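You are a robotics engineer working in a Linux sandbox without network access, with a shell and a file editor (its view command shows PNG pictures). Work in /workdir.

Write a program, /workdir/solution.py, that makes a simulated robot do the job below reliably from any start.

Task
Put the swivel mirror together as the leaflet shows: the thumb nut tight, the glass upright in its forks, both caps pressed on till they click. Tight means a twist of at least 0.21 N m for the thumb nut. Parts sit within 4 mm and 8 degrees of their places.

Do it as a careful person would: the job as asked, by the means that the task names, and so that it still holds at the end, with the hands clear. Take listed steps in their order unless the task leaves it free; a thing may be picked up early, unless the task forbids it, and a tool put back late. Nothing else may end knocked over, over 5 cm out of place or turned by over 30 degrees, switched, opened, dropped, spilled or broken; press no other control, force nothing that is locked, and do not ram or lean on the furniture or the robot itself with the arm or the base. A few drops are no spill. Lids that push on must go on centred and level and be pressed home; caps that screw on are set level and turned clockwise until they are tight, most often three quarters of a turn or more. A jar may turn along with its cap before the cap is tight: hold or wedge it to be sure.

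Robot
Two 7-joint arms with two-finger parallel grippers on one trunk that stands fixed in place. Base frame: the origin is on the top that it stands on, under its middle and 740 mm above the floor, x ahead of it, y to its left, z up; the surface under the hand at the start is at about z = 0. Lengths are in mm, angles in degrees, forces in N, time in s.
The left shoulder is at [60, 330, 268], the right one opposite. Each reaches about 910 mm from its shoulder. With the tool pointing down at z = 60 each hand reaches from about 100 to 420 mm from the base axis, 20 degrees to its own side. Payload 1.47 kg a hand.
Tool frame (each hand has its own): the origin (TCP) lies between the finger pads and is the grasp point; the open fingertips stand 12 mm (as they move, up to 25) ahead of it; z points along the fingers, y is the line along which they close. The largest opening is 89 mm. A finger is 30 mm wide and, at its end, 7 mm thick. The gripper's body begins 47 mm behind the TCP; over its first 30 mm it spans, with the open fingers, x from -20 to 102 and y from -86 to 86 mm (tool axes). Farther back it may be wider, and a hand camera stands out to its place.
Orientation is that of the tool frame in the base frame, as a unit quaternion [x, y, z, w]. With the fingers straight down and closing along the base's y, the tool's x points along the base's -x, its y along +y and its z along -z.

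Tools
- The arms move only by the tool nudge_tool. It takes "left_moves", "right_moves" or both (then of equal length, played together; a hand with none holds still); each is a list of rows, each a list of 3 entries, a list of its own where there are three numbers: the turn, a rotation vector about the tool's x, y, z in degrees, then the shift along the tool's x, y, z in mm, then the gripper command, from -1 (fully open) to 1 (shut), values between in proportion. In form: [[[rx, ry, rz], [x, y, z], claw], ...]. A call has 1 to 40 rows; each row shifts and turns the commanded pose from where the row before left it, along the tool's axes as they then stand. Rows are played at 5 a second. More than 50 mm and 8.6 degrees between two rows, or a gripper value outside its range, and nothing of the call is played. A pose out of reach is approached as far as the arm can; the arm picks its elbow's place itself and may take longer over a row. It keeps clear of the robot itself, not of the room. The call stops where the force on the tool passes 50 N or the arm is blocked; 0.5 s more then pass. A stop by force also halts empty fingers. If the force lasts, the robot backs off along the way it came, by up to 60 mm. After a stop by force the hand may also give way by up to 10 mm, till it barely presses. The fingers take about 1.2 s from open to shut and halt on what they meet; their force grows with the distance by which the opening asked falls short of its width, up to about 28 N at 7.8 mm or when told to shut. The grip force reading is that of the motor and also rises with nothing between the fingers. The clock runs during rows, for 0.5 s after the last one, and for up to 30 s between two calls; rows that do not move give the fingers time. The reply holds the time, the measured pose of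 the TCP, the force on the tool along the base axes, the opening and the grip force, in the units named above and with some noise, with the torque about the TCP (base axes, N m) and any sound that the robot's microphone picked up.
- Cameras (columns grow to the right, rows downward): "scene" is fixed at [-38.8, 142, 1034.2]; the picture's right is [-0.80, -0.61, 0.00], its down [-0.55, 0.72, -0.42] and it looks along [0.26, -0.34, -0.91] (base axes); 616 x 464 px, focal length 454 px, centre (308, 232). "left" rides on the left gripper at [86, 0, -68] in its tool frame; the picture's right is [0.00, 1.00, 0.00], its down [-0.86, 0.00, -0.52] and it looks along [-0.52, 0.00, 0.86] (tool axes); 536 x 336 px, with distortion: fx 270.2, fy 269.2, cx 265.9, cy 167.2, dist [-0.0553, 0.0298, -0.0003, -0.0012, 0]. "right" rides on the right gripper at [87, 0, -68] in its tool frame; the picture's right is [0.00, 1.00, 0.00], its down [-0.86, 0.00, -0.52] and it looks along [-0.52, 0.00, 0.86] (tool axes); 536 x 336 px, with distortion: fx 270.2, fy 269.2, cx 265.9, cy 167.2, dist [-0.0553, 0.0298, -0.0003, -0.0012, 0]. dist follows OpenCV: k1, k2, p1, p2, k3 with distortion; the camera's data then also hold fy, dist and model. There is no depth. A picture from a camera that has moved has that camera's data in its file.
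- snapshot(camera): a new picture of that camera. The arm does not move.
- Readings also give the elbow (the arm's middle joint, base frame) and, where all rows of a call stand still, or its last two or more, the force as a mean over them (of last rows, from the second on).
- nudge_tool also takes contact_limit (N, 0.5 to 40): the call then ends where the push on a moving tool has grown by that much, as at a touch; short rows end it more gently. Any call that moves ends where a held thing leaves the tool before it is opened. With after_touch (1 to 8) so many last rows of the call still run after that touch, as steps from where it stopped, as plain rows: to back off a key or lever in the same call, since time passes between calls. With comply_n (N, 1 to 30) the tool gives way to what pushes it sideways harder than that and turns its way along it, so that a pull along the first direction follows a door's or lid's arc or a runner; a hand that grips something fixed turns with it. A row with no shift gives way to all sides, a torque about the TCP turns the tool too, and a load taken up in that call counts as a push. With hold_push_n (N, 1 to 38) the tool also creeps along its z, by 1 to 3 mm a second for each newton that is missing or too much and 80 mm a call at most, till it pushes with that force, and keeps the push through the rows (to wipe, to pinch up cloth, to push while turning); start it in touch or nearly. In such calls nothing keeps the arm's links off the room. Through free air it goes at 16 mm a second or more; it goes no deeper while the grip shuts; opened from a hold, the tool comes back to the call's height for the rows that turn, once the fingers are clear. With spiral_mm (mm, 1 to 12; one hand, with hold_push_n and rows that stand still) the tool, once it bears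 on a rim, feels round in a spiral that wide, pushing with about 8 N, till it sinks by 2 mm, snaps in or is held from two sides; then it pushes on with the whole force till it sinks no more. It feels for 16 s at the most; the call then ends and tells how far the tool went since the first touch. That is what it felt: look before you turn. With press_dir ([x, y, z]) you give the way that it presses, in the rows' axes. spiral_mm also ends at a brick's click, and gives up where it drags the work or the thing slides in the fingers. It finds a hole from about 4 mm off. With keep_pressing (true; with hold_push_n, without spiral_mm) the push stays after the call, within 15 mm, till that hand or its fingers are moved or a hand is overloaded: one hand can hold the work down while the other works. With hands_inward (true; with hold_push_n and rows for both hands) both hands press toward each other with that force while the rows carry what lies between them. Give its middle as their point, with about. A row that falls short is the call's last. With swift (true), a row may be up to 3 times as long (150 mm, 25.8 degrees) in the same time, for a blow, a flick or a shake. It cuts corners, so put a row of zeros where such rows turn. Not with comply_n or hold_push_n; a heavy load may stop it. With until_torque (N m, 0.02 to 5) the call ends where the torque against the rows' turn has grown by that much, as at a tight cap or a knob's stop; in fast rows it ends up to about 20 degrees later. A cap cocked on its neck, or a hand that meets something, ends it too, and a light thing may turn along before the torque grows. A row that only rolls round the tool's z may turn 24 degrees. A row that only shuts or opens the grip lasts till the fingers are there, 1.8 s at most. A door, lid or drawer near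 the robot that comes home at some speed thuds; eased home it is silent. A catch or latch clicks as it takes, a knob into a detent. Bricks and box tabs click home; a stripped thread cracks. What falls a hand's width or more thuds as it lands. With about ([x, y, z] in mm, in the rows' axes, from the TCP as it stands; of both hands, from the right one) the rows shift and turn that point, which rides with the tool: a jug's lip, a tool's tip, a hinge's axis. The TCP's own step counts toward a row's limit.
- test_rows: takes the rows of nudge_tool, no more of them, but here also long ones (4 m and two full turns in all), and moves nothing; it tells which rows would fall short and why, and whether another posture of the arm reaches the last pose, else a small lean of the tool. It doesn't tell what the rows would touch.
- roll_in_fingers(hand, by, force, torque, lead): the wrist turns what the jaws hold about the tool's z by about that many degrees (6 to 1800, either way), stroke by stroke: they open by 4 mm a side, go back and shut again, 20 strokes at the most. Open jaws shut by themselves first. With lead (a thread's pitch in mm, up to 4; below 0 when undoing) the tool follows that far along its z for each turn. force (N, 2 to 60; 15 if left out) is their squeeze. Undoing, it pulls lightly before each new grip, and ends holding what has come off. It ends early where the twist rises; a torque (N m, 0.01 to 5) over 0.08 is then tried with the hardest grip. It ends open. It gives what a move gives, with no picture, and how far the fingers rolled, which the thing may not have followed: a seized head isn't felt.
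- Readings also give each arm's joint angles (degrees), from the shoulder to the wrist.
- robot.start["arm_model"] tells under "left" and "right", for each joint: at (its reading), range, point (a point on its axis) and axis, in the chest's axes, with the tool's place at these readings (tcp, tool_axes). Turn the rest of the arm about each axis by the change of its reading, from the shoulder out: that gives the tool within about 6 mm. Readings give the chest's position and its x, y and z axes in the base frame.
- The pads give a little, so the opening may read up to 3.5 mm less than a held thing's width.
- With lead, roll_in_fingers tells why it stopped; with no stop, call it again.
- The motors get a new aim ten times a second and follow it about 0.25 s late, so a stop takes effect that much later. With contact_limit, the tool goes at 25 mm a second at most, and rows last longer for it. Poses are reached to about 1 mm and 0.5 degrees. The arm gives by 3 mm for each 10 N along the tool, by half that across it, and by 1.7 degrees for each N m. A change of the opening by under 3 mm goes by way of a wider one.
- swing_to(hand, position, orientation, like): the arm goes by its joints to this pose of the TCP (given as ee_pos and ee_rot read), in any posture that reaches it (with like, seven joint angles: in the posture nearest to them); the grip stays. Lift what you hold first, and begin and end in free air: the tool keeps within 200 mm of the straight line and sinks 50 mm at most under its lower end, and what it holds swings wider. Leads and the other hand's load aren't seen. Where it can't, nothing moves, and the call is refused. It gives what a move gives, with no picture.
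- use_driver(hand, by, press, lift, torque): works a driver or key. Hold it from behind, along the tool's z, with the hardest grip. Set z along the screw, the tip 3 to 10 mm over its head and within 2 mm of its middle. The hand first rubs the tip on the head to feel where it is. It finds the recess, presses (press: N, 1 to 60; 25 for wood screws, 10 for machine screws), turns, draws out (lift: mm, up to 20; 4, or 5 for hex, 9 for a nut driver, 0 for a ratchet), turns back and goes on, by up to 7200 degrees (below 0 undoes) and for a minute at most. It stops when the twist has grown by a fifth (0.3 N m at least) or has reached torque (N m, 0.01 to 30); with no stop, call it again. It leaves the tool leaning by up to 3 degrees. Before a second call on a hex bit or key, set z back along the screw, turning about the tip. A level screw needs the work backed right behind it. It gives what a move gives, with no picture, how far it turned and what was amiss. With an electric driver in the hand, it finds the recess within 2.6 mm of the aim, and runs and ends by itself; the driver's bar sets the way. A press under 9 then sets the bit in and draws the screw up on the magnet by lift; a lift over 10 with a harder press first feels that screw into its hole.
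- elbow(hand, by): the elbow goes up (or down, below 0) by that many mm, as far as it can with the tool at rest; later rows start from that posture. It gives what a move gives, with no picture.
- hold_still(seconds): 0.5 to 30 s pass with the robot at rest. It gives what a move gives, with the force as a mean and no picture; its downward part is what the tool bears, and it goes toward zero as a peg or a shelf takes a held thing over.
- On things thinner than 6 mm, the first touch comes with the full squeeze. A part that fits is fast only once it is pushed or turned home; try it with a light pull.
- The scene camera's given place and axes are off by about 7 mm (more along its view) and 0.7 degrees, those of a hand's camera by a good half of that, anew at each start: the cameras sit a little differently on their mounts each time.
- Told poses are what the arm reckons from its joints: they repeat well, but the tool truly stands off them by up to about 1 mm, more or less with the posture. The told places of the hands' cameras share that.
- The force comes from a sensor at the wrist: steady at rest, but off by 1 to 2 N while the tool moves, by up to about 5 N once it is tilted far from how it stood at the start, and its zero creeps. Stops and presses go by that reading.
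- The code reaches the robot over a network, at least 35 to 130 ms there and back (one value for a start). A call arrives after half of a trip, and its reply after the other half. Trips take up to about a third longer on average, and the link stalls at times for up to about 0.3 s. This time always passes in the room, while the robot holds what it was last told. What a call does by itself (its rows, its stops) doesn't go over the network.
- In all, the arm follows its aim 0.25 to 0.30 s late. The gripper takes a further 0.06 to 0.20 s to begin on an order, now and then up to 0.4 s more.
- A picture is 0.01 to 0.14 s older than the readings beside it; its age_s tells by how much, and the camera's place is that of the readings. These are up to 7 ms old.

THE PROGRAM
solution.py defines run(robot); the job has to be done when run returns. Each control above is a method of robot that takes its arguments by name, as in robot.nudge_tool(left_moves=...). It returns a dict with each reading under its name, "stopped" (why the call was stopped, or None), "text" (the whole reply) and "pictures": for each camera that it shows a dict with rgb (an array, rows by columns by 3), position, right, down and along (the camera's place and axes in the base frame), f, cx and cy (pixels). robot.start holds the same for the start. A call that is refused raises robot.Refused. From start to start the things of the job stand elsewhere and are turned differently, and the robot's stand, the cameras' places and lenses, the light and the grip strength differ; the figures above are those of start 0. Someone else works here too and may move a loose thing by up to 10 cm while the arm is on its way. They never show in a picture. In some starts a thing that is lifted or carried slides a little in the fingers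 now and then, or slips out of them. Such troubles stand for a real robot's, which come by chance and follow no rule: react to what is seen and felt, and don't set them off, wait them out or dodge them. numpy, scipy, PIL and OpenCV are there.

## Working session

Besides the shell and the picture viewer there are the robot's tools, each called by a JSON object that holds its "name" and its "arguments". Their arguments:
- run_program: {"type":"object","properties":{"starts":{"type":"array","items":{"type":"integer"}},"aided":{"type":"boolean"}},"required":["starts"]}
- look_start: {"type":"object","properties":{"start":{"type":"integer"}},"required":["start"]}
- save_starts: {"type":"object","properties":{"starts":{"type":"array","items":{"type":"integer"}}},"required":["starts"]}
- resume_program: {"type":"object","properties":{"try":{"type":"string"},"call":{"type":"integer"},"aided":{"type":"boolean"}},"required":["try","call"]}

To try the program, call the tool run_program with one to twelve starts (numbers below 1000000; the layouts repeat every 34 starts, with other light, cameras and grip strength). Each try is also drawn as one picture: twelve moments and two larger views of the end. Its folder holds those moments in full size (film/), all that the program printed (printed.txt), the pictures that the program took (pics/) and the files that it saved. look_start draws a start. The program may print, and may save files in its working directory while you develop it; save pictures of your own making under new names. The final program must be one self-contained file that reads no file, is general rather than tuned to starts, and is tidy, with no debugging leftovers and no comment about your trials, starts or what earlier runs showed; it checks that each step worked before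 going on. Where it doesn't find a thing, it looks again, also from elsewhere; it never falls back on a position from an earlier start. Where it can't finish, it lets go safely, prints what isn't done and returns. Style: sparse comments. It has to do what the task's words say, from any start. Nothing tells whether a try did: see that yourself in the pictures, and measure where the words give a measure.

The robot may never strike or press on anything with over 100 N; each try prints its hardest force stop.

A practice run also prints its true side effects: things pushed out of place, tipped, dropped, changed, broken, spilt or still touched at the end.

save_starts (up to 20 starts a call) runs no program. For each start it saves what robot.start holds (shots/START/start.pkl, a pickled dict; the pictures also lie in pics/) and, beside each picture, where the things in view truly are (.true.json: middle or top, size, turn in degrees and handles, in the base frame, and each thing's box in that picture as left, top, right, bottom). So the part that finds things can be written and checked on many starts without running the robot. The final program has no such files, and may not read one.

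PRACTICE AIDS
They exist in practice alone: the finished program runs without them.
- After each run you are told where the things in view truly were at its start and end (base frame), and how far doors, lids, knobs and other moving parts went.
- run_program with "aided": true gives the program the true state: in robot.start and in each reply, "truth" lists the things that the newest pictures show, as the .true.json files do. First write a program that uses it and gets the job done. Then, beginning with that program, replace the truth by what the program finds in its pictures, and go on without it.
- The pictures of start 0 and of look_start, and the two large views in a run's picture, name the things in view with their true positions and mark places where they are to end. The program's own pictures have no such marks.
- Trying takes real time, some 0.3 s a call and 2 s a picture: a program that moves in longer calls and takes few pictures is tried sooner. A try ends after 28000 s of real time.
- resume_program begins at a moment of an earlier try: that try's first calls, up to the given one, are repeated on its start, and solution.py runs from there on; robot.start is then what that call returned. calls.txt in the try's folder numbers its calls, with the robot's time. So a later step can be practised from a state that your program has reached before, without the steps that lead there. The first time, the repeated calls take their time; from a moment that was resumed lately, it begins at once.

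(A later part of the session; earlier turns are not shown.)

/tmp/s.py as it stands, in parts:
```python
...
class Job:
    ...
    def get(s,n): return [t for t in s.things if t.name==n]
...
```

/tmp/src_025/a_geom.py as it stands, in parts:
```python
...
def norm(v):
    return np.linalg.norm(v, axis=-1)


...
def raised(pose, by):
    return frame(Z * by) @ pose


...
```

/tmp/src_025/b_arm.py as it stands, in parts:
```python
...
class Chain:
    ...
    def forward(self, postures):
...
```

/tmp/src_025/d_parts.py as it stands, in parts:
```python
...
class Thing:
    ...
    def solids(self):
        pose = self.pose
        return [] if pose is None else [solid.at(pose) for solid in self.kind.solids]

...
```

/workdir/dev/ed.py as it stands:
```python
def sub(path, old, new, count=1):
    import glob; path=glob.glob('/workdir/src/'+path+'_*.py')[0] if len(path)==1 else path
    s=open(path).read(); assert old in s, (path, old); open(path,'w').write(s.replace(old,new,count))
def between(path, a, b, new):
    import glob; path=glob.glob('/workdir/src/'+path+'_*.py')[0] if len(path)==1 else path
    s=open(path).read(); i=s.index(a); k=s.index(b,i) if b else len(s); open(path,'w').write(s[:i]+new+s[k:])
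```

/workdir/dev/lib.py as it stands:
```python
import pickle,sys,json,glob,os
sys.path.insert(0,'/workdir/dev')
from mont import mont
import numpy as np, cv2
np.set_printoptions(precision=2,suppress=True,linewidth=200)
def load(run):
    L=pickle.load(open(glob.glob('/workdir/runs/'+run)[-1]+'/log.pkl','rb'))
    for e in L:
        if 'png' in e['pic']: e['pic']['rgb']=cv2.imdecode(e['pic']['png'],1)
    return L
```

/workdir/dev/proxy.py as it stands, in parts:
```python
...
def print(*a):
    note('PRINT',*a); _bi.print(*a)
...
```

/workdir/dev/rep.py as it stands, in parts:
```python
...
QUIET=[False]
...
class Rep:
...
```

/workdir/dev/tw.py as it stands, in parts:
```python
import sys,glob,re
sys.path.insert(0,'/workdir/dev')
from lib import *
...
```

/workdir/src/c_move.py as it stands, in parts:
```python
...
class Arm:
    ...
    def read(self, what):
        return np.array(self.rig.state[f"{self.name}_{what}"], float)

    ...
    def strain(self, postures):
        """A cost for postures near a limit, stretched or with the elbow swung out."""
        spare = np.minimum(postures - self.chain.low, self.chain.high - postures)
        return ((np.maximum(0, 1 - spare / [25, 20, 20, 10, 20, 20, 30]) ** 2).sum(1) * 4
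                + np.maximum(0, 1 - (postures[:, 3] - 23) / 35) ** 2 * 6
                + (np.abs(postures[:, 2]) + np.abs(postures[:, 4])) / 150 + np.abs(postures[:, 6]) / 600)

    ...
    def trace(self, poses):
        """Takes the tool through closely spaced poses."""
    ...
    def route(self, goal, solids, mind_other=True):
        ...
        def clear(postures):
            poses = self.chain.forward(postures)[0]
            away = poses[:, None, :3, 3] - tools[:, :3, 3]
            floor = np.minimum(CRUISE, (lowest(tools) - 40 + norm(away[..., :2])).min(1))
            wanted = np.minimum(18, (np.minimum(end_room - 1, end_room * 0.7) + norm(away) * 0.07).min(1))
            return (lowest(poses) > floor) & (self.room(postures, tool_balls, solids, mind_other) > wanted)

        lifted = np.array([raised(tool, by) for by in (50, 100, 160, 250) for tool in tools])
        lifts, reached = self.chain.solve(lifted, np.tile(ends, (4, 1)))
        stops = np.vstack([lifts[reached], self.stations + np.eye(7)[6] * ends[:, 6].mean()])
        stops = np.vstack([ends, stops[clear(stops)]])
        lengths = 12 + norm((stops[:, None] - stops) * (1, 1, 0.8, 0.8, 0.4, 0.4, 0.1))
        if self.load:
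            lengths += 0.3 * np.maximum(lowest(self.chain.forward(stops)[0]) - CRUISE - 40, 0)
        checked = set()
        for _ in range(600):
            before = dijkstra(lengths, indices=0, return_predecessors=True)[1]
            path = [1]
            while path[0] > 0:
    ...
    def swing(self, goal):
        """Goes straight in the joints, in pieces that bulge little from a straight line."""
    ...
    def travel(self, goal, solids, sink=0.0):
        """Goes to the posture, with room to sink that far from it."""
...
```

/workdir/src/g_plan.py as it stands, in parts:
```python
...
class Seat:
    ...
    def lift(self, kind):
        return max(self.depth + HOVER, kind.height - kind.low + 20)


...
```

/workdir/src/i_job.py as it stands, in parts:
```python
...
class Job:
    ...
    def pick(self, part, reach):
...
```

```bash
cd /workdir && cat > dev/t37.py <<'E'
import glob,re,numpy as np,pickle
np.set_printoptions(precision=1,suppress=True,linewidth=200)
rows=[]
for f in sorted(glob.glob('runs/*/trace.txt')):
    L=[l for l in open(f) if l.startswith('#')]
    for a,b in zip(L,L[1:]):
        m=re.search(r'swing (\w) (\S+) dq (\d+) q (\[.*?\]) (\[.*?\]) F (\[.*?\]).* op (\S+)',a)
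        n=re.search(r'hold_ (\w) \S+\s+(\[.*?\]) F (\[.*?\])',b)
        if m:
            q=np.array(eval(m[4])); F=np.array(eval(m[6]))
            d=F2=None
            if n: d=np.linalg.norm(np.array(eval(n[2]))-eval(m[5])); F2=np.array(eval(n[3]))
            rows.append((f.split('/')[1],a.split()[0],m[1],m[2],int(m[3]),q,F,d,F2,float(m[7])))
pickle.dump(rows,open('/tmp/sw.pkl','wb'))
print(len(rows),sum(r[7] is not None for r in rows))
D=np.array([r[7] for r in rows if r[7] is not None]); print(np.percentile(D,[50,90,99,99.9]))
for r in rows:
    if r[7] is not None and (r[7]>4 or np.linalg.norm(r[8][:2])>2.2): print(r[0],r[1],r[2],r[4],r[5],r[6],'%.1f'%r[7],r[8],r[9])
E
python3 dev/t37.py | tail -70; grep -l "was blocked" runs/*/trace.txt; cat src/b_arm.py
```

```text
9176 4785
[0.3 0.7 1.6 5.2]
015_start105 #64 l 5 [ 52   3  10 139  31  -4 -29] [ 1.2  0.8 -1.4] 3.0 [ 2.7  2.8 -2.5] 23.6
015_start111 #29 l 6 [-112   12   32  132   15   75 -156] [ 0.   2.2 -1.1] 0.2 [ 0.   2.3 -1.3] 44.0
015_start111 #41 l 1 [  27  -53  -45  164    6   73 -107] [-0.1  2.8 -1.6] 0.4 [-0.2  2.6 -1.6] 22.4
015_start111 #44 l 2 [ -29  -15   -4  141   26   87 -147] [-0.1  2.5 -1.6] 0.3 [-0.2  2.5 -1.6] 22.4
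015_start113 #46 r 1 [ 38 -22  16 167   9  -7   2] [1.4 1.7 1.2] 0.3 [1.7 1.4 1.2] 23.9
015_start113 #49 r 3 [ 54 -45  16 175 -27  11  49] [1.7 1.8 0.9] 0.3 [1.8 1.6 1. ] 23.9
016_start115 #30 r 0 [ 21   8 -13 162 -19 -33   7] [ 1.  -3.1 -0.1] 0.2 [ 0.9 -3.1  0.1] 43.7
016_start115 #46 r 4 [ 17  -3  27 146 -20  -6  21] [ 1.1 -3.7  0. ] 1.3 [ 0.5 -3.3 -1. ] 23.6
016_start115 #306 r 1 [ 17  11  10  91  22  68 -71] [ 0.3 -2.6 -1.1] 1.0 [ 0.1 -2.3 -1.1] 27.6
016_start119 #42 l 1 [  8  18  64 134  -4  -2 -21] [-0.9 -2.5 -0.1] 0.7 [-1.2 -2.4 -0.2] 23.0
016_start119 #48 l 0 [ 58   5   2 128  66  22 -88] [-1.1 -2.2 -0.5] 0.5 [-1.1 -2.1 -0.2] 22.7
017_start109 #212 r 1 [  29  -12   -7  148   54   66 -131] [ 1.  -2.1  1.5] 0.1 [ 1.4 -2.   1.4] 88.7
018_start105 #251 r 2 [-106   25   37  125   17   81 -151] [ 0.9 -2.1 -1.9] 0.1 [ 1.2 -2.1 -1.9] 42.8
018_start109 #143 r 1 [ -85   21   65  150   19   64 -150] [ 1.3 -2.5  0.5] 0.2 [ 1.2 -2.6  0.6] 30.1
018_start111 #41 l 0 [ -57   37   14  106   35   77 -145] [-0.2  3.  -2.4] 0.2 [-0.3  2.9 -2.3] 27.5
018_start111 #51 l 5 [ -72   13    5   98   38  101 -130] [-0.4  2.2 -1.6] 0.2 [-0.2  2.3 -1.8] 41.1
018_start111 #62 l 5 [ -7   7  -2 137 -52  43 -57] [-0.8 -2.4  0.6] 0.6 [-0.5 -2.5  0.6] 47.9
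018_start111 #86 l 1 [ 26  39 -13  61 -29 116 129] [-0.6 -3.3  0.5] 0.3 [-1.  -2.8  0.8] 40.0
018_start111 #89 l 1 [ 25  39 -13  84 -30  98 138] [-1.1 -3.1  1.1] 0.3 [-1.1 -2.9  0.9] 40.0
018_start111 #122 l 0 [ 21  24 -14 129 -77  50 144] [-0.9 -3.9 -0.2] 0.2 [-1.  -3.9  0. ] 29.9
018_start111 #142 l 1 [ -43   51   16   77   25   94 -140] [-0.5  2.8 -1.5] 0.1 [-0.4  2.8 -1.5] 47.9
018_start111 #148 l 2 [ -54   55   18   67   26   97 -134] [-0.5  2.7 -1.9] 0.4 [-0.5  2.8 -1.6] 47.9
018_start111 #158 l 1 [ -43   50   16   78   26   94 -139] [-0.5  2.8 -1.8] 0.4 [-0.5  3.  -1.6] 47.9
019_start133 #49 l 8 [ 53  -1   6 144   0  -5  -1] [ 1.5  1.3 -0.6] 6.1 [9.6 3.8 0.4] 22.3
019_start133 #69 l 4 [ 45   3  -1 140  -7  -4   7] [ 2.   1.5 -1. ] 7.8 [8.9 7.6 2.5] 22.3
023_start139 #48 l 2 [ 58   3   6 139  33  -4 -31] [-0.8 -1.5  1.8] 5.0 [ 2.3  2.3 -1.7] 24.0
025_start159 #41 r 2 [ 22 -21  22 166  21  -7  -6] [-0.9 -2.7  0.2] 0.4 [-1.  -2.8  0.3] 22.4
025_start159 #44 r 2 [ 34 -34  20 167 -40   9  63] [-1.  -2.6  0.6] 0.3 [-0.9 -2.7  0.4] 22.4
025_start160 #45 r 0 [   0   29    9   86   21   98 -144] [-2.2 -0.3  1.3] 0.2 [-2.4 -0.2  1.2] 23.1
025_start174 #515 r 1 [ -90  -30  -48  129   -2  120 -154] [ 2.3  0.6 -0.1] 0.2 [ 2.3  0.3 -0.4] 22.8
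025_start174 #518 r 2 [-113   23    8   84   33  109 -133] [ 2.7  0.4 -0.5] 0.2 [2.5 0.4 0. ] 22.8
025_start190 #144 l 2 [-112   47   33   94    0   95 -152] [ 2.1  0.3 -1.1] 0.3 [ 2.4  0.3 -1.3] 28.1
027_start195 #32 l 1 [ 60  26   1 130  -1 -18   0] [ 2.6 -1.3 -1. ] 0.4 [ 2.5 -1.6 -0.8] 43.8
027_start195 #387 l 1 [  6  60  13  63  59  34 -95] [ 3.  -1.7 -0.7] 0.4 [ 2.9 -1.8 -0.5] 35.3
027_start201 #49 l 8 [ 57   0   4 144   4  -6  -4] [-3.3 -2.2 -0.6] 34.9 [-28.9 -13.2   1.8] 23.7
028_start203 #48 l 6 [ 58  -2   3 146   2  -6  -1] [-2.6 -1.9 -0.3] 68.0 [29.3 19.5 -1.2] 23.2
028_start203 #63 l 4 [ 61  -1  -1 145  -2  -6   2] [-0.8 -0.4 -0.4] 19.2 [26.  11.5  0.7] 22.5
028_start204 #31 r 0 [ 49  23  16 137   2 -20 -10] [ 3.4  0.3 -0.4] 0.6 [ 3.1  0.2 -0.6] 44.1
028_start204 #43 r 2 [ 74 -46  18 167 -31  69 114] [-1.3  2.9 -0.1] 0.9 [-1.5  2.3  0.1] 24.2
028_start204 #46 r 3 [ 84 -15   7 143 -41  70 126] [-1.3  2.2  0.4] 0.5 [-1.2  2.4  0. ] 24.2
028_start207 #47 l 5 [ 52   3  11 139  30  -5 -28] [ 1.   1.2 -1.1] 1.9 [ 2.5  3.1 -1.8] 24.1
runs/007_start27/trace.txt
runs/015_start103/trace.txt
runs/015_start109/trace.txt
runs/028_start203/trace.txt
# ---------------------------------------------------------------- the robot's shape

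FULL_OPENING = 89.0
ELBOW_ROOM = 148.0      # no wall stands nearer to a shoulder
MAST = [drum(48, 0, 100), box(170, 54, 85, 118, x=-28),
        drum(22, 0, 900).at(frame((-8, 0, 110), turn(Y * -14)))]


def tip_reach(opening):
    """How far the fingertips stand ahead of the TCP."""
    return float(np.interp(opening, (0, 20, 44, 66, 89), (23.6, 24.0, 22.5, 18.5, 11.0)))


def pad_pose(opening):
    return frame(Z * (tip_reach(opening) - 8))


def hand_balls(opening):
    """The gripper with its camera as balls (x, y, z, radius) in the tool frame."""
    tip, pad = tip_reach(opening), opening / 2
    balls = []
    for side in (-1, 1):
        for x in (-11.5, 0, 11.5):
            balls += [(x, side * (pad + 3.5), tip - back, 3.8) for back in (3.3, 12, 22)]
        for x in (-8, 8):
            balls += [(x, side * (pad + 8), tip - back, 8) for back in (24, 38, 52)]
        balls += [(0, side * (pad + 24), tip - 68, 20), (0, side * (pad / 2 + 38), -75, 24),
                  (0, side * 15, -68, 21), (0, side * 22, -108, 37)]
    balls += [(0, 0, -145, 44), (94, 0, -80, 23), (72, 0, -106, 9), (55, 0, -120, 9), (-48, 0, -103, 30)]
    return np.array(balls, float)


class Chain:
    """Kinematics of one arm; postures are in degrees and come in batches."""

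    def __init__(self, model, chest):
        self.zero = np.array(model["at"], float)
        self.low, self.high = np.array(model["range"], float).T
        self.points = carry(chest, model["point"])
        self.axes = unit(np.array(model["axis"], float) @ chest[:3, :3].T)
        axes = Rotation.from_matrix(np.array(model["tool_axes"], float).T).as_matrix()
        self.tool = chest @ frame(model["tcp"], axes)
        self.shoulder = self.points[0]
        self.sense = np.sign(self.axes[0, 2])
        self.cross = np.cross(np.eye(3), self.axes[:, None, :])

    def forward(self, postures):
        angles = np.radians(np.atleast_2d(postures) - self.zero)
        sin, cos = np.sin(angles)[..., None, None], np.cos(angles)[..., None, None]
        steps = np.eye(3) + sin * self.cross + (1 - cos) * (self.cross @ self.cross)
        rot, shift = np.tile(np.eye(3), (len(angles), 1, 1)), np.zeros((len(angles), 3))
        points, axes = [], []
        for i in range(7):
            points.append(rot @ self.points[i] + shift)
            axes.append(rot @ self.axes[i])
            rot = rot @ steps[:, i]
            shift = points[-1] - rot @ self.points[i]
        tools = np.tile(np.eye(4), (len(angles), 1, 1))
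        tools[:, :3, :3], tools[:, :3, 3] = rot, shift
        return tools @ self.tool, np.stack(points, 1), np.stack(axes, 1)

    def solve(self, goals, seeds, rounds=25, margin=3.0):
        """Postures near the seeds that reach the goals, and which of them do."""
        q = np.array(np.atleast_2d(seeds), float)
        goals = np.broadcast_to(goals, (len(q), 4, 4))
        todo = np.arange(len(q))
        for _ in range(rounds):
            tools, points, axes = self.forward(q[todo])
            twist = Rotation.from_matrix(goals[todo, :3, :3] @ tools[:, :3, :3].transpose(0, 2, 1)).as_rotvec()
            error = np.hstack([(goals[todo, :3, 3] - tools[:, :3, 3]) / 300, twist])
            jac = np.concatenate([np.cross(axes, tools[:, None, :3, 3] - points) / 300, axes], 2)
            short = norm(error) > 4e-4
            todo, jac, error = todo[short], jac[short], error[short]
            if not len(todo):
                break
            damping = (1e-5 + 0.03 * norm(error) ** 2)[:, None, None] * np.eye(6)
            step = np.degrees(jac @ np.linalg.solve(jac.transpose(0, 2, 1) @ jac + damping, error[..., None]))[..., 0]
            q[todo] += step * np.minimum(1, 35 / np.abs(step).max(1, keepdims=True))
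            q[:, :6] = np.clip(q[:, :6], self.low[:6] + margin, self.high[:6] - margin)
        q[:, 6] = wrap(q[:, 6])
        reached = (q[:, 6] > self.low[6] + margin) & (q[:, 6] < self.high[6] - margin)
        reached[todo] = False
        return q, reached

    def elbow_up(self, goals):
        """Seed postures with the arm in the upright plane through the wrist."""
        way = goals[:, :3, 3] - 247 * goals[:, :3, 2] - self.shoulder
        bend = np.clip(np.hypot(way[:, 0], way[:, 1]) / 700, 0.3, 1)
        q = np.zeros((len(goals), 7))
        q[:, 0] = self.sense * np.degrees(np.arctan2(way[:, 1], way[:, 0]))
        q[:, 1], q[:, 3] = 130 * bend - 75, 215 - 150 * bend
        q[:, 5] = 180 - q[:, 1] - q[:, 3]
        tools, _, axes = self.forward(q)
        have, want = tools[:, :3, 1], goals[:, :3, 1]
        q[:, 6] = np.degrees(np.arctan2((np.cross(have, want) * axes[:, 6]).sum(1), (have * want).sum(1)))
        return q

    def link_balls(self, postures):
        """Tool poses, and the arm's links as balls from the shoulder out."""
        tools, p, a = self.forward(postures)
        a = self.sense * a
        shoulder, elbow, wrist, flange = p[:, 1], p[:, 3], p[:, 4], p[:, 6]
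        upper, fore, ahead = unit(p[:, 2] - shoulder), a[:, 4], tools[:, :3, 2]
        crook = wrist - 265 * fore
        balls = [(shoulder, 56), (shoulder + 72 * a[:, 1], 52),
                 (shoulder + 72 * a[:, 1] + 60 * upper, 48), (shoulder + 55 * a[:, 1] + 115 * upper, 50),
                 (shoulder + 125 * upper, 52), (shoulder + 190 * upper, 50), (shoulder + 245 * upper, 50),
                 (elbow, 56), (elbow - 72 * a[:, 3], 50), ((elbow + crook) / 2 - 80 * a[:, 3], 40),
                 (crook - 55 * a[:, 3], 48), (crook, 50), (wrist - 205 * fore, 46), (wrist - 150 * fore, 46),
                 (wrist - 105 * fore - 45 * a[:, 5], 36), (wrist - 55 * fore - 62 * a[:, 5], 38),
                 (wrist - 55 * a[:, 5], 44), (wrist - 15 * a[:, 5], 44), (wrist + 25 * a[:, 5], 46),
                 (flange - 105 * ahead, 50), (flange - 50 * ahead, 44)]
        return tools, np.stack([b[0] for b in balls], 1), np.array([b[1] for b in balls], float)

    def shoulder_sweep(self):
        x, y, z = self.shoulder
        return drum(140, z - 60, z + 180, x, y)

    def column(self):
        x, y, z = self.shoulder
        return [drum(64, 0, 12, x, y), drum(48, 0, z, x, y), drum(60, z - 50, z + 56, x, y),
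                box(50, 50, 15, 60, x - 65, y)]
```

```bash
cd /workdir && cat > dev/t38.py <<'E'
from rep import *
rows=pickle.load(open('/tmp/sw.pkl','rb'))
r=Rep('*028_start203')
out=[]
for w in rows:
    a=r.arms['left' if w[2]=='l' else 'right']
    tools,points,axes=a.chain.forward(w[5])
    jac=np.concatenate([np.cross(axes,tools[:,None,:3,3]-points)/300,axes],2)[0]
    out.append((np.linalg.svd(jac)[1][-1],w))
out.sort(key=lambda o:o[0])
print(np.percentile([o[0] for o in out],[0.5,1,2,5,10,50]))
for s,w in out[:75]: print('%.3f'%s,w[0],w[1],w[2],w[4],w[5],w[6],w[7] and '%.1f'%w[7],w[8],w[9])
E
OMP_NUM_THREADS=1 python3 dev/t38.py
```

```text
[0.05 0.08 0.1  0.16 0.22 0.42]
0.003 006_start6 #16 l 9 [ 51   0   8 157  -5  -7   4] [-0.1 -0.2 -0.2] None None 88.8
0.012 014_start103 #43 l 17 [ 39  -2  39 148  46 -11 -34] [-0.1 -0.6  0.2] None None 22.9
0.015 006_start10 #16 l 13 [ 51   2   3 154 -13  -7  11] [ 0.3 -0.2  0.1] None None 88.8
0.015 027_start201 #66 l 9 [ 54   0   6 144   1  -6  -2] [ 0.2  0.  -0.7] 0.4 [ 0.  -0.1 -0.5] 22.0
0.015 027_start201 #49 l 8 [ 57   0   4 144   4  -6  -4] [-3.3 -2.2 -0.6] 34.9 [-28.9 -13.2   1.8] 23.7
0.016 027_start191 #48 r 3 [ 10   2  56 143 -32  -7  24] [-0.3 -0.2  0.1] None None 23.8
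0.017 028_start203 #63 l 4 [ 61  -1  -1 145  -2  -6   2] [-0.8 -0.4 -0.4] 19.2 [26.  11.5  0.7] 22.5
0.019 024_start156 #149 l 5 [-62  -2   6 159 -15  -5   4] [ 0.8 -0.2 -0.5] None None 48.0
0.022 028_start203 #48 l 6 [ 58  -2   3 146   2  -6  -1] [-2.6 -1.9 -0.3] 68.0 [29.3 19.5 -1.2] 23.2
0.022 027_start191 #42 r 6 [ 12   3  54 143 -35  -7  27] [-0.2  0.1 -0.5] 0.4 [ 0.   0.  -0.1] 23.8
0.022 006_start32 #38 l 3 [ 32   1   3 162   1  -3  -1] [-0.4 -0.5 -0.4] 0.3 [-0.5 -0.2 -0.3] 88.9
0.024 028_start214 #52 l 5 [ 96   4 -54 140  50  -7 -40] [-0.5  0.1 -1.4] None None 22.3
0.024 019_start123 #42 r 5 [ 10   3  58 143 -30  -7  23] [ 0.4 -0.4 -0.5] 0.3 [ 0.2 -0.1 -0.6] 23.6
0.024 019_start133 #49 l 8 [ 53  -1   6 144   0  -5  -1] [ 1.5  1.3 -0.6] 6.1 [9.6 3.8 0.4] 22.3
0.025 016_start115 #46 r 4 [ 17  -3  27 146 -20  -6  21] [ 1.1 -3.7  0. ] 1.3 [ 0.5 -3.3 -1. ] 23.6
0.025 028_start214 #46 l 1 [ 94   4 -53 141  46  -7 -35] [-1.  -0.4 -1.8] 1.2 [-0.5 -0.4 -1.6] 22.3
0.025 006_start6 #20 l 0 [ 58   2   3 157   2  -9  -1] [-0.1  0.2 -0.2] None None 88.8
0.026 014_start103 #29 l 6 [ 21  -3  56 148  40 -10 -29] [ 0.  -0.5  1.3] None None 44.1
0.029 023_start146 #74 l 2 [ 98   4 -58 142  40  -7 -31] [-0.2 -0.1 -0.6] 0.5 [-0.1  0.  -0.3] 22.4
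0.032 028_start211 #42 r 23 [ 46   4 -19 153  21  -9 -16] [-0.3  0.8 -2.3] None None 23.7
0.032 016_start122 #165 l 7 [-47   2 -14 154   2  -3  -3] [ 0.5 -0.4 -0.3] None None 48.1
0.033 016_start117 #82 r 4 [-90   4  52 142 -23  -8  15] [1.4 0.5 0.1] 0.2 [1.1 0.8 0.3] 22.4
0.033 024_start153 #40 l 5 [-24   3  57 142  18  -6 -20] [-1.1  0.4 -0.9] None None 22.0
0.034 016_start117 #66 r 4 [-13 -12  -5 147 -63 -10  47] [ 0.6  1.4 -0.5] None None 23.2
0.034 028_start203 #81 l 2 [ 59  -2   1 145   2  -4  -2] [ 0.5  0.4 -0.3] 0.7 [ 0.5  0.4 -0.1] 22.0
0.035 028_start207 #47 l 5 [ 52   3  11 139  30  -5 -28] [ 1.   1.2 -1.1] 1.9 [ 2.5  3.1 -1.8] 24.1
0.036 006_start10 #20 l 0 [ 60   4  -4 155  -8  -9   6] [0.2 0.  0.2] None None 88.8
0.036 016_start114 #45 l 3 [109  -2 -32 142  50  -3 -49] [ 0.  -0.4  0. ] 0.6 [ 0.  -0.3 -0.1] 23.3
0.038 019_start133 #69 l 4 [ 45   3  -1 140  -7  -4   7] [ 2.   1.5 -1. ] 7.8 [8.9 7.6 2.5] 22.3
0.038 025_start174 #97 l 5 [ 47   4  23 138 -29  -4  24] [1.  0.  0.4] 0.9 [ 0.3 -0.3 -0.7] 23.6
0.038 024_start154 #47 l 7 [ 43  -5  16 149 -15  -6  14] [-0.2 -2.  -0.4] 0.6 [-0.4 -2.1 -0.9] 22.3
0.040 019_start127 #46 l 1 [ 42  -5 -11 149   9  -6  -9] [-1.4  0.2 -1.2] 1.0 [-1.8 -0.6 -0.7] 21.8
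0.040 023_start139 #48 l 2 [ 58   3   6 139  33  -4 -31] [-0.8 -1.5  1.8] 5.0 [ 2.3  2.3 -1.7] 24.0
0.040 016_start120 #47 l 1 [ 47  -5  13 149  -7  -6   8] [1.  1.  0.1] 3.0 [-1.3 -0.2  0.1] 23.0
0.040 027_start195 #47 l 3 [ 44  -5 -14 149   6  -6  -7] [ 0.6 -1.  -1. ] 0.3 [ 0.9 -1.1 -0.9] 22.4
0.041 015_start105 #64 l 5 [ 52   3  10 139  31  -4 -29] [ 1.2  0.8 -1.4] 3.0 [ 2.7  2.8 -2.5] 23.6
0.041 016_start117 #65 r 1 [ 22  -7  -1 143 -84 -17  63] [-1.2  1.4  0. ] None None 23.2
0.044 023_start135 #45 l 105 [  50    6   10  126 -105  -18   87] [-0.8 -0.5  1.7] None None 0.0
0.045 028_start206 #46 r 3 [ 78  -6 -35 149  19  -6 -22] [-0.2 -0.3 -0.8] 1.1 [ 0.2  0.  -0.7] 23.6
0.045 014_start104 #53 r 8 [ 77  -6 -34 149  13  -7 -17] [ 0.   0.3 -0.1] 0.6 [ 0.1  0.2 -0.2] 22.7
0.046 019_start129 #47 r 10 [ 68  -7 -16 153 -26  -9  18] [ 0.5 -0.2 -0.7] None None 22.4
0.047 015_start104 #66 r 10 [ 77  -6 -34 149  12  -6 -16] [ 0.   0.3 -0.3] 0.1 [ 0.1  0.1 -0.3] 24.0
0.048 028_start210 #47 l 3 [ 59   5   1 137  -5  -4   6] [-1.  -0.1 -0.3] 0.3 [-1.   0.2  0.2] 23.8
0.048 023_start142 #49 l 2 [ 65   5  -6 137  -9  -4   9] [ 1.1  0.8 -1.6] 0.4 [ 0.3  0.4 -1.3] 23.3
0.048 017_start108 #49 l 1 [ 65   5  -6 137  -8  -4   8] [-0.3 -0.1 -0.9] 0.4 [ 0.  -0.1 -0.7] 23.8
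0.052 027_start197 #48 r 9 [ 78  -7 -25 153 -19  -8  12] [ 0.  -0.3 -0.2] None None 22.4
0.052 019_start129 #119 l 1 [26 69 -1 32  1 79  6] [-0.9 -0.1 -0.3] 0.3 [-1.1 -0.2  0. ] 48.3
0.054 016_start115 #779 l 1 [12 66 -4 32 -2 67 22] [ 0.4  0.3 -0.3] None None 43.1
0.055 018_start103 #181 l 3 [  2  -8  13 153 -22  -6   7] [ 0.4 -1.1  0.5] None None 41.2
0.056 019_start128 #43 l 2 [ 37   7  32 138  -8  -6   1] [-0.2  0.2 -0.6] 0.5 [-0.2  0.4 -0.8] 23.5
0.057 014_start104 #45 r 1 [ -8   6  54 140 -19  -2   6] [ 0.1  0.2 -0.5] None None 22.7
0.060 018_start103 #470 l 3 [ 62  -1  -1 131  15  -1 -15] [-0.4 -0.4  1.2] 0.0 [-0.2 -0.5  1.3] 40.7
0.061 019_start132 #51 r 1 [ 33  -8  12 152  -9  -6  10] [ 1.  -0.7 -1. ] 0.6 [ 1.1 -0.5 -1. ] 23.9
0.061 023_start135 #31 l 11 [  45    3   15  129 -117  -20   97] [-0.9 -0.9  0.9] None None 43.5
0.061 024_start149 #351 l 3 [ 18  71 -22  33  14  64  26] [ 0.7 -0.4 -1.2] 1.1 [-0.1 -0.6 -0.1] 42.9
0.063 023_start135 #44 l 1 [  52    4    7  129 -117  -20   96] [-0.9 -0.7  0.6] None None 24.0
0.064 027_start197 #167 l 2 [25 68  2 34 -2 78  7] [-0.9 -0.2 -0.4] 0.6 [-0.2 -0.1  0. ] 48.9
0.064 027_start197 #139 l 2 [27 68 -2 34  2 78 -4] [-0.6 -0.3  0. ] 0.4 [-0.6 -0.4 -0.1] 48.4
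0.064 014_start104 #46 r 11 [-17  -1  39 138 -15   2   9] [ 0.2  0.4 -1. ] None None 22.7
0.066 007_start15 #41 r 2 [ 71  -1   2 150   1   1  -1] [0.4 0.2 0.4] 0.3 [0.3 0.1 0.5] 88.8
0.066 015_start106 #52 l 1 [ 47   8  13 134  16  -4 -18] [ 0.   0.3 -0.3] 0.4 [ 0.3  0.5 -0.7] 22.4
0.066 014_start106 #52 l 3 [ 48   8  12 134  15  -4 -16] [ 0.6  1.2 -0.7] 0.2 [ 0.3  0.6 -0.3] 22.8
0.066 025_start174 #78 l 2 [ 48   8  12 134  15  -4 -16] [-0.3 -0.6 -0.8] 0.8 [-0.2 -0.8 -0.1] 23.6
0.067 028_start214 #49 l 1 [ 37 -10  -9 148  68   0 -70] [-0.5 -0.4 -1.4] 0.1 [-0.5 -0.3 -1.6] 22.3
0.067 025_start190 #49 r 6 [ 60   9  -1 134  -5  -6   5] [ 1.  -0.2 -0.9] None None 23.2
0.067 014_start102 #31 r 3 [ 77   9 -12 137  -2  -7   4] [0.3 0.  0.5] None None 43.9
0.067 023_start140 #49 l 9 [ 44   8  15 134   9  -4 -11] [ 0.2 -0.3 -1.2] 1.0 [-0.2 -0.6 -1.4] 21.8
0.068 028_start208 #48 l 5 [ 52   8   9 134  24  -3 -24] [ 0.1 -0.3  0. ] 0.3 [ 0.2 -0.2  0. ] 22.9
0.068 006_start32 #20 l 1 [ 30  -7   3 169 -10 -12   7] [-1.2  0.  -0.7] None None 88.9
0.068 023_start144 #70 l 2 [ 66   3  -7 152  34 -18 -20] [ 0.1 -0.2 -0.2] None None 23.6
0.068 016_start118 #29 r 0 [ 42   4  16 150 -36 -18  20] [-0.2 -0.2  0.7] None None 44.0
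0.070 025_start190 #43 r 2 [ 60   9   0 134   2  -5  -2] [ 0.9  0.  -0.5] 0.5 [ 0.9 -0.2 -0.7] 23.2
0.070 017_start106 #49 l 1 [ 49   8  11 134  14  -3 -15] [ 0.9  1.  -0.3] 0.6 [ 0.4  0.8 -0.8] 22.8
0.071 015_start110 #40 l 1 [ 69   4 -11 152  32 -18 -19] [ 0.5 -0.1 -0.2] None None 23.9
0.072 024_start154 #43 l 1 [ 36   7  28 148 -34 -17  17] [ 0.  -1.7 -0.8] None None 22.3
```

```bash
cd /workdir && cat src/g_plan.py; cat dev/t11.py
```

```text
# ---------------------------------------------------------------- planning

PICK_LIFT, HOVER = 60.0, 30.0
PICK_SPARE, PLACE_SPARE = 20.0, 12.0
TUMBLES = ((55, -33), (-33, 55), (42, -33), (-18, 55), (28, -33), (0, 55), (30, 30), (0, 0))    # the hand's tilts
RIGHTED, HALF_WAY, ONLY_MOVED = 0.0, 10.0, 25.0     # costs of what a tumble achieves


@dataclass(eq=False)
class Seat:
    """Where a part belongs on its base (None: on the table), and how far it slides in to get there."""
    base: Thing
    local: np.ndarray
    depth: float
    loose: bool = False     # the part may topple there

    @property
    def pose(self):
        if self.base is None:
            return self.local
        pose = self.base.pose @ self.local
        return frame(pose[:3, 3], turn(Z * heading(pose[:3, 0])))

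    def lift(self, kind):
        return max(self.depth + HOVER, kind.height - kind.low + 20)


@dataclass(eq=False)
class Reach:
    """One way for an arm to hold a part: the tool in the part's frame, and the posture above it."""
    arm: Arm
    cost: float
    grip: np.ndarray
    posture: np.ndarray
    opening: float


@dataclass(eq=False)
class Plan:
    cost: float = np.inf
    pick: Reach = None
    seat: Seat = None


def cheapest(options):
    return min(options, key=lambda option: option.cost, default=None)


@contextmanager
def supposing(parts):
    """Lets the parts be put elsewhere in thought."""
    before = [(part, part.on, part.local) for part in parts]
    try:
        yield
    finally:
        for part, on, local in before:
            part.on, part.local = on, local


def grip_pose(kind, yaw, tilt):
    axes, slant = aim(yaw, tilt), math.radians(abs(tilt))
    aside = 0 if kind is GLASS else -9 * np.clip(tilt / 30, -1, 1)
    point = Z * (kind.low + 6 * math.cos(slant) + (15 - abs(aside)) * math.sin(slant))
    if kind is GLASS:
        point = Z * 60 - axes[:, 2] * (kind.low - 54)
    return frame(point - axes @ (aside, 0, tip_reach(kind.width) - 6), axes)


def grip_width(kind, grip):
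    return kind.height if abs(grip[2, 1]) > 0.7 else kind.width


def corner_grip(kind, pose, yaw, tilt):
    """A shallow grip on a fallen part, which leaves room to set it down turned."""
    axes, slant = aim(yaw, tilt), math.radians(abs(tilt))
    middle = kind.solids[0].at(pose).pose[:3, 3]
    floor = middle[2] if kind is BAR else carry(pose, kind.corners)[:, 2].min()
    height = max(middle[2] - floor, 8)
    aside = -np.sign(tilt) * max(15 - (height - 2.5 - 4 * math.cos(slant)) / max(math.sin(slant), 0.01), 0)
    grip = inv(pose) @ frame((*middle[:2], floor + height), axes)
    return grip @ frame((-aside, 0, 4 - tip_reach(grip_width(kind, grip))))


def tumbles(kind, pose):
    """Ways to tip a fallen part toward upright, as (cost, grip, its pose when let go over the origin)."""
    flipped = lean(pose[:3, 2]) > 150
    if kind is BAR:
        grips = [corner_grip(kind, pose, heading(pose[:3, 0]) + yaw, tilt) for yaw in (0, 180) for tilt in TILTS]
        ways = [(grip, X * roll) for grip in grips for roll in (-54, 0, 54)]
    else:
        yaws = heading(pose[:3, 2]) + np.arange(0, 360, 30 if flipped else 90)
        grips = [(corner_grip(kind, pose, yaw, first), last - first) for yaw in yaws for first, last in TUMBLES]
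        ways = [(grip, grip[:3, 1] * by) for grip, by in grips]
    for grip, turned in ways:
        lie = frame(axes=pose[:3, :3] @ turn(turned)) @ inv(kind.solids[0].pose)
        askew = lean(lie[:3, 2] if 180 in kind.falls else np.abs(lie[:3, 2]))
        width = grip_width(kind, grip)
        tips = box(30, width + PLACE_SPARE + 14, 0, tip_reach(width)).at(lie @ grip).corners
        lie = raised(lie, -min(carry(lie, kind.corners)[:, 2].min(), tips[:, 2].min() - 1))
        if askew < 0.8 * heading((kind.height, kind.width)):
            yield RIGHTED + askew / 6, grip, lie
        elif flipped and askew < 110:
            yield HALF_WAY + abs(askew - 90) / 3, grip, lie
        elif not turned.any():
            yield ONLY_MOVED, grip, lie


def reaches(arm, pose, grips, lift, opening, solids):
    costs, postures = arm.rate(pose @ np.array(grips), lift, hand_balls(opening), solids)
    return [Reach(arm, *option, opening) for option in zip(costs, grips, postures)]


class Planner:
    def __init__(self, rig, table):
        self.rig, self.table = rig, table
        self.bar_yaw = 0.0

    def seats(self, part):
        table = self.table
        if part.kind is POST:
            seats = [Seat(table.bar, frame((x, 0, 1)), 15) for x in (-POST_SPAN, POST_SPAN)]
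        elif part.kind is CAP:
            seats = [Seat(post, frame(Z * (POST_LENGTH - 9)), 9) for post in table.posts]
        elif part.kind is GLASS:
            seats = [Seat(table.bar, frame(Z * 38), 21)]
        else:
            height = {DISH: 18, SLEEVE: 36, BAR: 96, NUT: 120}[part.kind]
            yaw = self.bar_yaw - heading(table.foot.pose[:3, 0])
            seats = [Seat(table.foot, frame(Z * height, turn(Z * yaw)), ROD_TOP - height)]
        return [seat for seat in seats if not any(
            other.kind is part.kind and other.on is seat.base and norm((other.local - seat.local)[:3, 3]) < 20
            for other in table.parts if other is not part)]

    def spots(self, part, near):
        """Bare places on the table for the part, the nearest first."""
        spots, chosen = self.table.spots, []
        gaps = clearance(spots[:, None] + np.outer((0, 100), Z), 0, self.table.solids(part) + self.rig.body)
        gaps -= max(part.kind.solids[0].half[:2])
        for index in np.argsort(norm(spots - near) - 4 * np.minimum(gaps, 100)):
            if len(chosen) < 12 and gaps[index] > 35 and all(norm(spots[index] - spot) > 90 for spot in chosen):
                chosen.append(spots[index])
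        return [Seat(None, frame(spot), 0) for spot in chosen]

    def picks(self, arm, part, grips):
        """Where there is little room, the fingers open less and take the part nearer to their edge."""
        for spare, aside in ((PICK_SPARE, 0), (PICK_SPARE / 2, 0), (PICK_SPARE / 3, 2.5)):
            opening = grip_width(part.kind, grips[0]) + spare
            moved = [grip @ frame(X * aside * np.clip((part.pose @ grip)[2, 0] * 4, -1, 1)) for grip in grips]
            options = reaches(arm, part.pose, moved, PICK_LIFT, opening, self.table.solids(part))
            if np.isfinite(cheapest(options).cost):
                break
        return options

    def places(self, arm, part, seat, grips):
        solids = self.table.solids(part, *([seat.base] if part.kind is CAP else []))
        opening = grip_width(part.kind, grips[0]) + PLACE_SPARE
        return reaches(arm, seat.pose, grips, seat.lift(part.kind), opening, solids)

    def delivery(self, arm, seat):
        """The best reach to the seat with the part as it now sits in the hand."""
        yaws = (0, -10, 10) if seat.loose else range(0, 360, 15 if arm.load.kind.is_round else 180)
        options = self.places(arm, arm.load, seat, [spin(seat.pose[2, :3] * yaw) @ inv(arm.load_pose) for yaw in yaws])
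        for reach in options if seat.base else ():
            if arm.load.kind is NUT and lean(-arm.load_pose[:3, 2]) > 4:
                reach.cost = np.inf
            if arm.load.kind is CAP:
                # The camera sees the post better from outside than over the glass.
                reach.cost -= (seat.pose @ reach.grip)[:2, 0] @ unit((seat.pose - self.table.foot.pose)[:2, 3])
        return cheapest(options)

    def direct(self, part, seats):
        """The best way to one of the seats with a single grip."""
        kind, best = part.kind, Plan()
        keys = np.array(kind.yaws) % 180 * (not kind.is_round)
        tilts = kind.tilts if any(seat.base for seat in seats) else TILTS
        for tilt, arm in product(tilts, self.rig.arms):
            extra = (abs(tilt) - tilts[0]) / (12 if tilt > 0 else 7)
            if best.cost < extra + 2.5:
                continue
            grips = [grip_pose(kind, yaw, tilt) for yaw in kind.yaws]
            picks = self.picks(arm, part, grips)
            for seat in seats if cheapest(picks).cost + extra + 1 < best.cost else ():
                costs = np.array([place.cost for place in self.places(arm, part, seat, grips)])
                best = cheapest([best] + [Plan(pick.cost + costs[keys == key].min() + extra, pick, seat)
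                                          for pick, key in zip(picks, keys)])
        return best

    def tumble(self, part):
        """A move that tips a fallen part toward upright, or at least lays it where that can be done."""
        kind, arms, best = part.kind, self.rig.arms, Plan()
        spots, yaws = self.spots(part, part.pose[:3, 3]), np.array([spin(Z * yaw) for yaw in range(0, 360, 20)])

        def by_yaw(arm, spot, lie, grip):
            opening = grip_width(kind, grip) + PLACE_SPARE
            return arm.rate(spot.local @ yaws @ lie @ grip, PICK_LIFT, hand_balls(opening), self.table.solids(part))[0]

        options = [(self.picks(arm, part, [grip])[0], extra, lie)
                   for extra, grip, lie in tumbles(kind, part.pose) for arm in arms]
        for pick, extra, lie in sorted(options, key=lambda option: option[0].cost + option[1])[:5]:
            rest = kind.grounded(lie)
            nexts = [way for way in tumbles(kind, rest) if way[0] < extra >= HALF_WAY]
            nexts = sorted(nexts, key=lambda way: way[0])[:2]
            for rank, spot in enumerate(spots):
                costs = pick.cost + extra + rank / 2
                if costs + 2 + len(nexts) < best.cost:
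                    costs += by_yaw(pick.arm, spot, lie, pick.grip)
                    costs += np.min([by_yaw(arm, spot, rest, grip) for _, grip, _ in nexts for arm in arms] or [0], 0)
                    seat = Seat(None, spot.local @ yaws[costs.argmin()] @ lie, 0, True)
                    best = cheapest([best, Plan(costs.min(), pick, seat)])
        return best

    def next_move(self, part):
        """Which part to move, and how, to get on with this one."""
        table = self.table
        foot, nut = table.foot.pose[:3, 3], table.nut
        in_dish = part in (table.bar, nut) and nut.pose is not None and norm(nut.pose[:3, 3] - foot - Z * 30) < 50
        if in_dish:
            # The fingers can't get at the nut with the bar over it.
            part = table.bar if table.bar.on else nut
        if lean(part.pose[:3, 2]) > 45:
            return part, self.tumble(part)
        if in_dish:
            return part, self.direct(part, self.spots(part, foot))
        if part.kind is BAR:
            self.choose_bar_yaw()
        return part, self.plan(part)

    def plan(self, part):
        """A move to the part's seat, or to a spot from where a better grip gets it there."""
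        seats = self.seats(part)
        best = self.direct(part, seats)
        midway = (part.pose + seats[0].pose)[:3, 3] / 2
        for spot in self.spots(part, midway) if best.cost > 16 and part.kind.stands else ():
            first = self.direct(part, [spot])
            if first.cost + 8 < best.cost:
                with supposing([part]):
                    part.on, part.local = None, spot.local
                    first.cost += self.direct(part, seats).cost + 6
                best = cheapest([best, first])
            if best.cost < 16:
                break
        return best

    def can_shift(self, part):
        grips = [grip_pose(part.kind, yaw, tilt) for yaw in part.kind.yaws for tilt in TILTS]
        return part.on is None and part.pose is not None and any(
            cheapest(self.picks(arm, part, grips)).cost < 15 for arm in self.rig.arms)

    def choose_bar_yaw(self):
        """Turns the bar the way that leaves the most room for the parts that follow it."""
        parts = self.table.parts[2:]
        yaws, totals = range(0, 180, 20), []
        for self.bar_yaw in yaws:
            totals.append(0.0)
            with supposing(parts):
                for part in parts:
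                    seats = self.seats(part)
                    plan = Plan() if part.pose is None else self.direct(part, seats)
                    totals[-1] += min(plan.cost, 25 if plan.cost > 25 and self.can_shift(part) else 80)
                    seat = plan.seat or seats[0]
                    part.on, part.local = seat.base, seat.local
        note('bar yaws', np.array(totals))  #D
        # Tightening the nut may take the bar along a little.
        self.bar_yaw = yaws[np.argmin(totals + 0.5 * np.roll(totals, 1))]


# kinematic dry run of all travels
from rep import *
import rep, re
rep.QUIET[0]=len(sys.argv)<3
def layouts():
    out={}
    for l in open('dev/starts.txt'):
        if l.startswith('=='): cur=out.setdefault(int(l.split()[1]),[]); continue
        m=re.match(r'\s+([a-z ]+) (\[.*?\]) (\[.*?\]) (-?\d+)',l)
        if m: c=eval(m[2]); cur.append((NAMES.get(m[1],m[1]),frame((c[0],c[1],0),turn(Z*int(m[4])))))
    for cur in out.values():
        P=[p for n,p in cur if n=='post']
        if len(P)==2: cur.append(('post holder',frame((P[0]+P[1])[:3,3]/2,P[0][:3,:3])))
        cur+=[('glass holder',p) for n,p in cur if n=='glass']
    return out
class Fake(R):
    def __init__(s,st): s.start=st; s.s=dict(st); s.n=0; s.path=0; s.maxq1=0
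    def set(s,arm,q):
        T=arm.chain.forward(q)[0][0]; s.s=dict(s.s); s.s.update({arm.name+'_joint angles':q,arm.name+'_ee_pos':T[:3,3],arm.name+'_ee_rot':Rotation.from_matrix(T[:3,:3]).as_quat()}); return s.s
    def swing_to(s,hand,like,**k): s.n+=1; s.maxq1=max(s.maxq1,abs(like[0])); return s.set(s.arms[hand],np.array(like))
def setup(s,LY,jit=0):
    f=Fake(pickle.load(open(f'shots/{s%34}/start.pkl','rb'))); j=Job(f); tb=j.table; f.arms={a.name:a for a in j.rig.arms}
    for n,p in LY[s%34]:
        t=next((t for t in tb.things if t.name==n and t.on is None and t.pose is None),None)
        if t: t.pose=p; t.lost=False
    rg=np.random.default_rng(s)
    if s>=34:
        for t in rg.choice([tb.foot,tb.foot,tb.dish,tb.sleeve,tb.bar,tb.nut,*tb.caps],2,replace=False):
            for k in range(50):
                if t.pose is None: break
                p=frame(turn(Z*rg.uniform(0,360))@X*rg.uniform(50,100))@t.pose
                if clearance(np.vstack([carry(p,x.corners*k) for x in t.kind.solids for k in (1,.7,.4,0)]),0,tb.solids(t)+j.rig.body)>15: t.pose=p; break
    yw=round(heading(tb.leaflet.pose[:3,1])/45)*45; ax=turn(Z*yw)@X; tb.wall=[wall(yw,max((tb.leaflet.solids[1].corners@ax).max()+10,max(a.chain.shoulder@ax for a in j.rig.arms)+ELBOW_ROOM))]
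    tb.spots=np.array(list(product(range(50,600,20),range(-450,450,20),[0.])))
    for a in j.rig.arms if not jit else []:
        sd=np.sign(a.chain.shoulder[1]); g=frame((400,sd*245,370),aim(sd*115))[None]; j.rig.state=f.set(a,a.chain.solve(g,a.chain.elbow_up(g))[0][0])
    return f,j
if __name__=='__main__':
  LY=layouts()
  for s in eval(sys.argv[1]):
    f,j=setup(s,LY); tb=j.table; pl=j.planner; o=[]; t0=time.time()
    for part in tb.parts:
        seat=pl.seats(part)[0]
        for a in j.rig.arms: a.shunned.clear()
        for k in range(5 if part.pose is not None else 0):
            p=pl.next_move(part)[1]
            if not p.pick: o.append(part.name[:4]+':NONE'+str(part.pose[:2,3])); break
            seat=p.seat; a=p.pick.arm; sv=part.on,part.local
            o.append(part.name[:4]+':%s%.0f/%.0f'%(a.name[0],np.degrees(np.arcsin(p.pick.grip[2,0])),p.cost))
            try:
                w='pick'; f.s[a.name+'_opening']=part.kind.width+20; a.travel(p.pick.posture,tb.solids(),60)
                f.s[a.name+'_opening']=part.kind.width; a.load,a.load_pose=part,inv(p.pick.grip); part.on=part.local=None
                w='place'; a.travel(pl.delivery(a,seat).posture,tb.solids(),seat.lift(part.kind)); a.load=None
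            except Trouble as e:
                if len(sys.argv)>2: g=a.shunned[-1]; E=np.array([a.posture,g]); print(part.name,w,a.name,'from',a.posture.round(),a.pose[:3,3].round(),'to',g.round(),a.chain.forward(g)[0][0,:3,3].round(),'other',a.other.posture.round(),'room',a.room(E,a.tool_balls(),tb.solids()),a.room(E,a.tool_balls(),tb.solids(),True),'\n',a.route(g,tb.solids(),False)); sys.exit()
                o.append('FAIL-'+w); a.load=None; part.on,part.local=sv; continue
            if seat.base is not None: break
            o.append('relay'+str(seat.pose[:2,3])); part.on,part.local=None,seat.local
        seat=seat if seat.base else pl.seats(part)[0]
        part.on,part.local=seat.base,seat.local
    print(s,*[x for x in o if not re.search(r'[lr](-?0|42)/[2-7]$',x)],'n',f.n,'q1 %.0f'%f.maxq1,'t%.0f'%(time.time()-t0),flush=True)
```

```bash
cd /workdir && cat > /tmp/e.py <<'E'
import sys; sys.path.insert(0,'/workdir/dev')
from ed import *
sub('b','''    def solve(self, goals, seeds''','''    def jacobian(self, postures):
        tools, points, axes = self.forward(postures)
        return tools, np.concatenate([np.cross(axes, tools[:, None, :3, 3] - points) / 300, axes], 2)

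    def shakiness(self, postures):
        """Nearness, 0 to 1, to where a bent arm's axes line up; there its control may start to swing."""
        least = np.linalg.svd(self.jacobian(postures)[1], compute_uv=False)[:, -1]
        return np.clip((0.12 - least) / 0.07, 0, 1) * (postures[:, 3] > 70)

    def solve(self, goals, seeds''')
sub('b','''            tools, points, axes = self.forward(q[todo])
''','''            tools, jac = self.jacobian(q[todo])
''')
sub('b','''            jac = np.concatenate([np.cross(axes, tools[:, None, :3, 3] - points) / 300, axes], 2)
            short''','''            short''')
sub('c','''        """A cost for postures near a limit, stretched or with the elbow swung out."""''','''        """A cost for postures near a limit, stretched, shaky or with the elbow swung out."""''')
sub('c','''/ 35) ** 2 * 6
''','''/ 35) ** 2 * 6 + self.chain.shakiness(postures) ** 2 * SHK
''')
sub('c','''        stops = np.vstack([ends, stops[clear(stops)]])''','''        stops = np.vstack([ends, stops[clear(stops) & (self.chain.shakiness(stops) < 0.7)]])''')
E
python3 /tmp/e.py
python3 - <<'E'
s=open('/workdir/dev/t11.py').read()
s=s.replace("rep.QUIET[0]=len(sys.argv)<3","rep.QUIET[0]=len(sys.argv)<3\nimport os; rep.SHK=float(os.environ.get('SHK',20))\ndef shk(a,q,sink):\n    m=0\n    T=a.chain.forward(q)[0]\n    for h in np.linspace(0,sink,12):\n        q=a.chain.solve(raised(T,-h),q)[0]; m=max(m,a.chain.shakiness(q)[0])\n    return m")
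s=s.replace("a.travel(p.pick.posture,tb.solids(),60)\n","a.travel(p.pick.posture,tb.solids(),60); m=shk(a,a.posture,60); m>.5 and o.append('%s-pick-shk%.1f'%(part.name[:4],m))\n")
s=s.replace("seat.lift(part.kind)); a.load=None\n","seat.lift(part.kind)); a.load=None; m=shk(a,a.posture,seat.lift(part.kind)); m>.5 and o.append('%s-place-shk%.1f'%(part.name[:4],m))\n")
open('/workdir/dev/t11.py','w').write(s)
E
(SHK=0 OMP_NUM_THREADS=1 python3 dev/t11.py "range(34)" > /tmp/a0.txt 2>&1 &); SHK=20 OMP_NUM_THREADS=1 timeout 570 python3 dev/t11.py "range(34)" > /tmp/a1.txt 2>&1; paste -d'\n' /tmp/a0.txt /tmp/a1.txt | cut -c1-200
```

```text
0 thum:l30/16 relay[370.  10.] post:r30/6 post:r-15/5 cap:r-15/8 n 47 q1 90 t57
0 thum:l30/16 relay[ 370. -190.] post:r30/6 post:r-15/5 cap:r-15/8 n 49 q1 90 t68
1 dish-place-shk0.6 slee:r30/7 slee-place-shk1.0 thum:r42/17 relay[290.  70.] post:l15/4 cap:r55/18 relay[450.  70.] n 52 q1 97 t64
1 slee:r30/7 thum:r42/17 relay[290.  70.] post:l15/4 cap:r55/18 relay[450.  70.] n 55 q1 97 t64
2 cap:r-15/7 n 41 q1 79 t29
2 cap:r-15/7 n 41 q1 79 t29
3 cros:r-15/7 post:r30/6 post:r-15/5 n 47 q1 71 t52
3 cros:r-15/7 post:r30/6 post:r-15/5 n 47 q1 71 t53
4 post:r-32/8 post:r30/6 cap:r-32/19 relay[350. -70.] n 34 q1 94 t113
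4 post:r-32/8 post:r30/6 cap:r-32/19 relay[350. -70.] n 34 q1 94 t114
5 dish-place-shk0.5 cros:l-15/7 n 42 q1 70 t35
5 dish-place-shk0.5 cros:l-15/7 n 42 q1 70 t35
6 n 32 q1 78 t18
6 n 32 q1 78 t18
7 glas:r30/6 n 43 q1 141 t35
7 glas:r30/6 n 43 q1 141 t36
8 n 34 q1 80 t22
8 n 34 q1 80 t22
9 slee:l15/5 thum:l-15/15 relay[330. 430.] n 35 q1 54 t25
9 slee:l15/5 thum:l-15/15 relay[330. 430.] n 35 q1 54 t25
10 glas:l15/5 cap:r15/6 n 53 q1 149 t33
10 glas:l15/5 cap:r15/6 n 53 q1 149 t37
11 cros:l-15/7 thum:r0/12 n 42 q1 88 t34
11 cros:l-15/7 thum:r0/12 n 42 q1 88 t35
```

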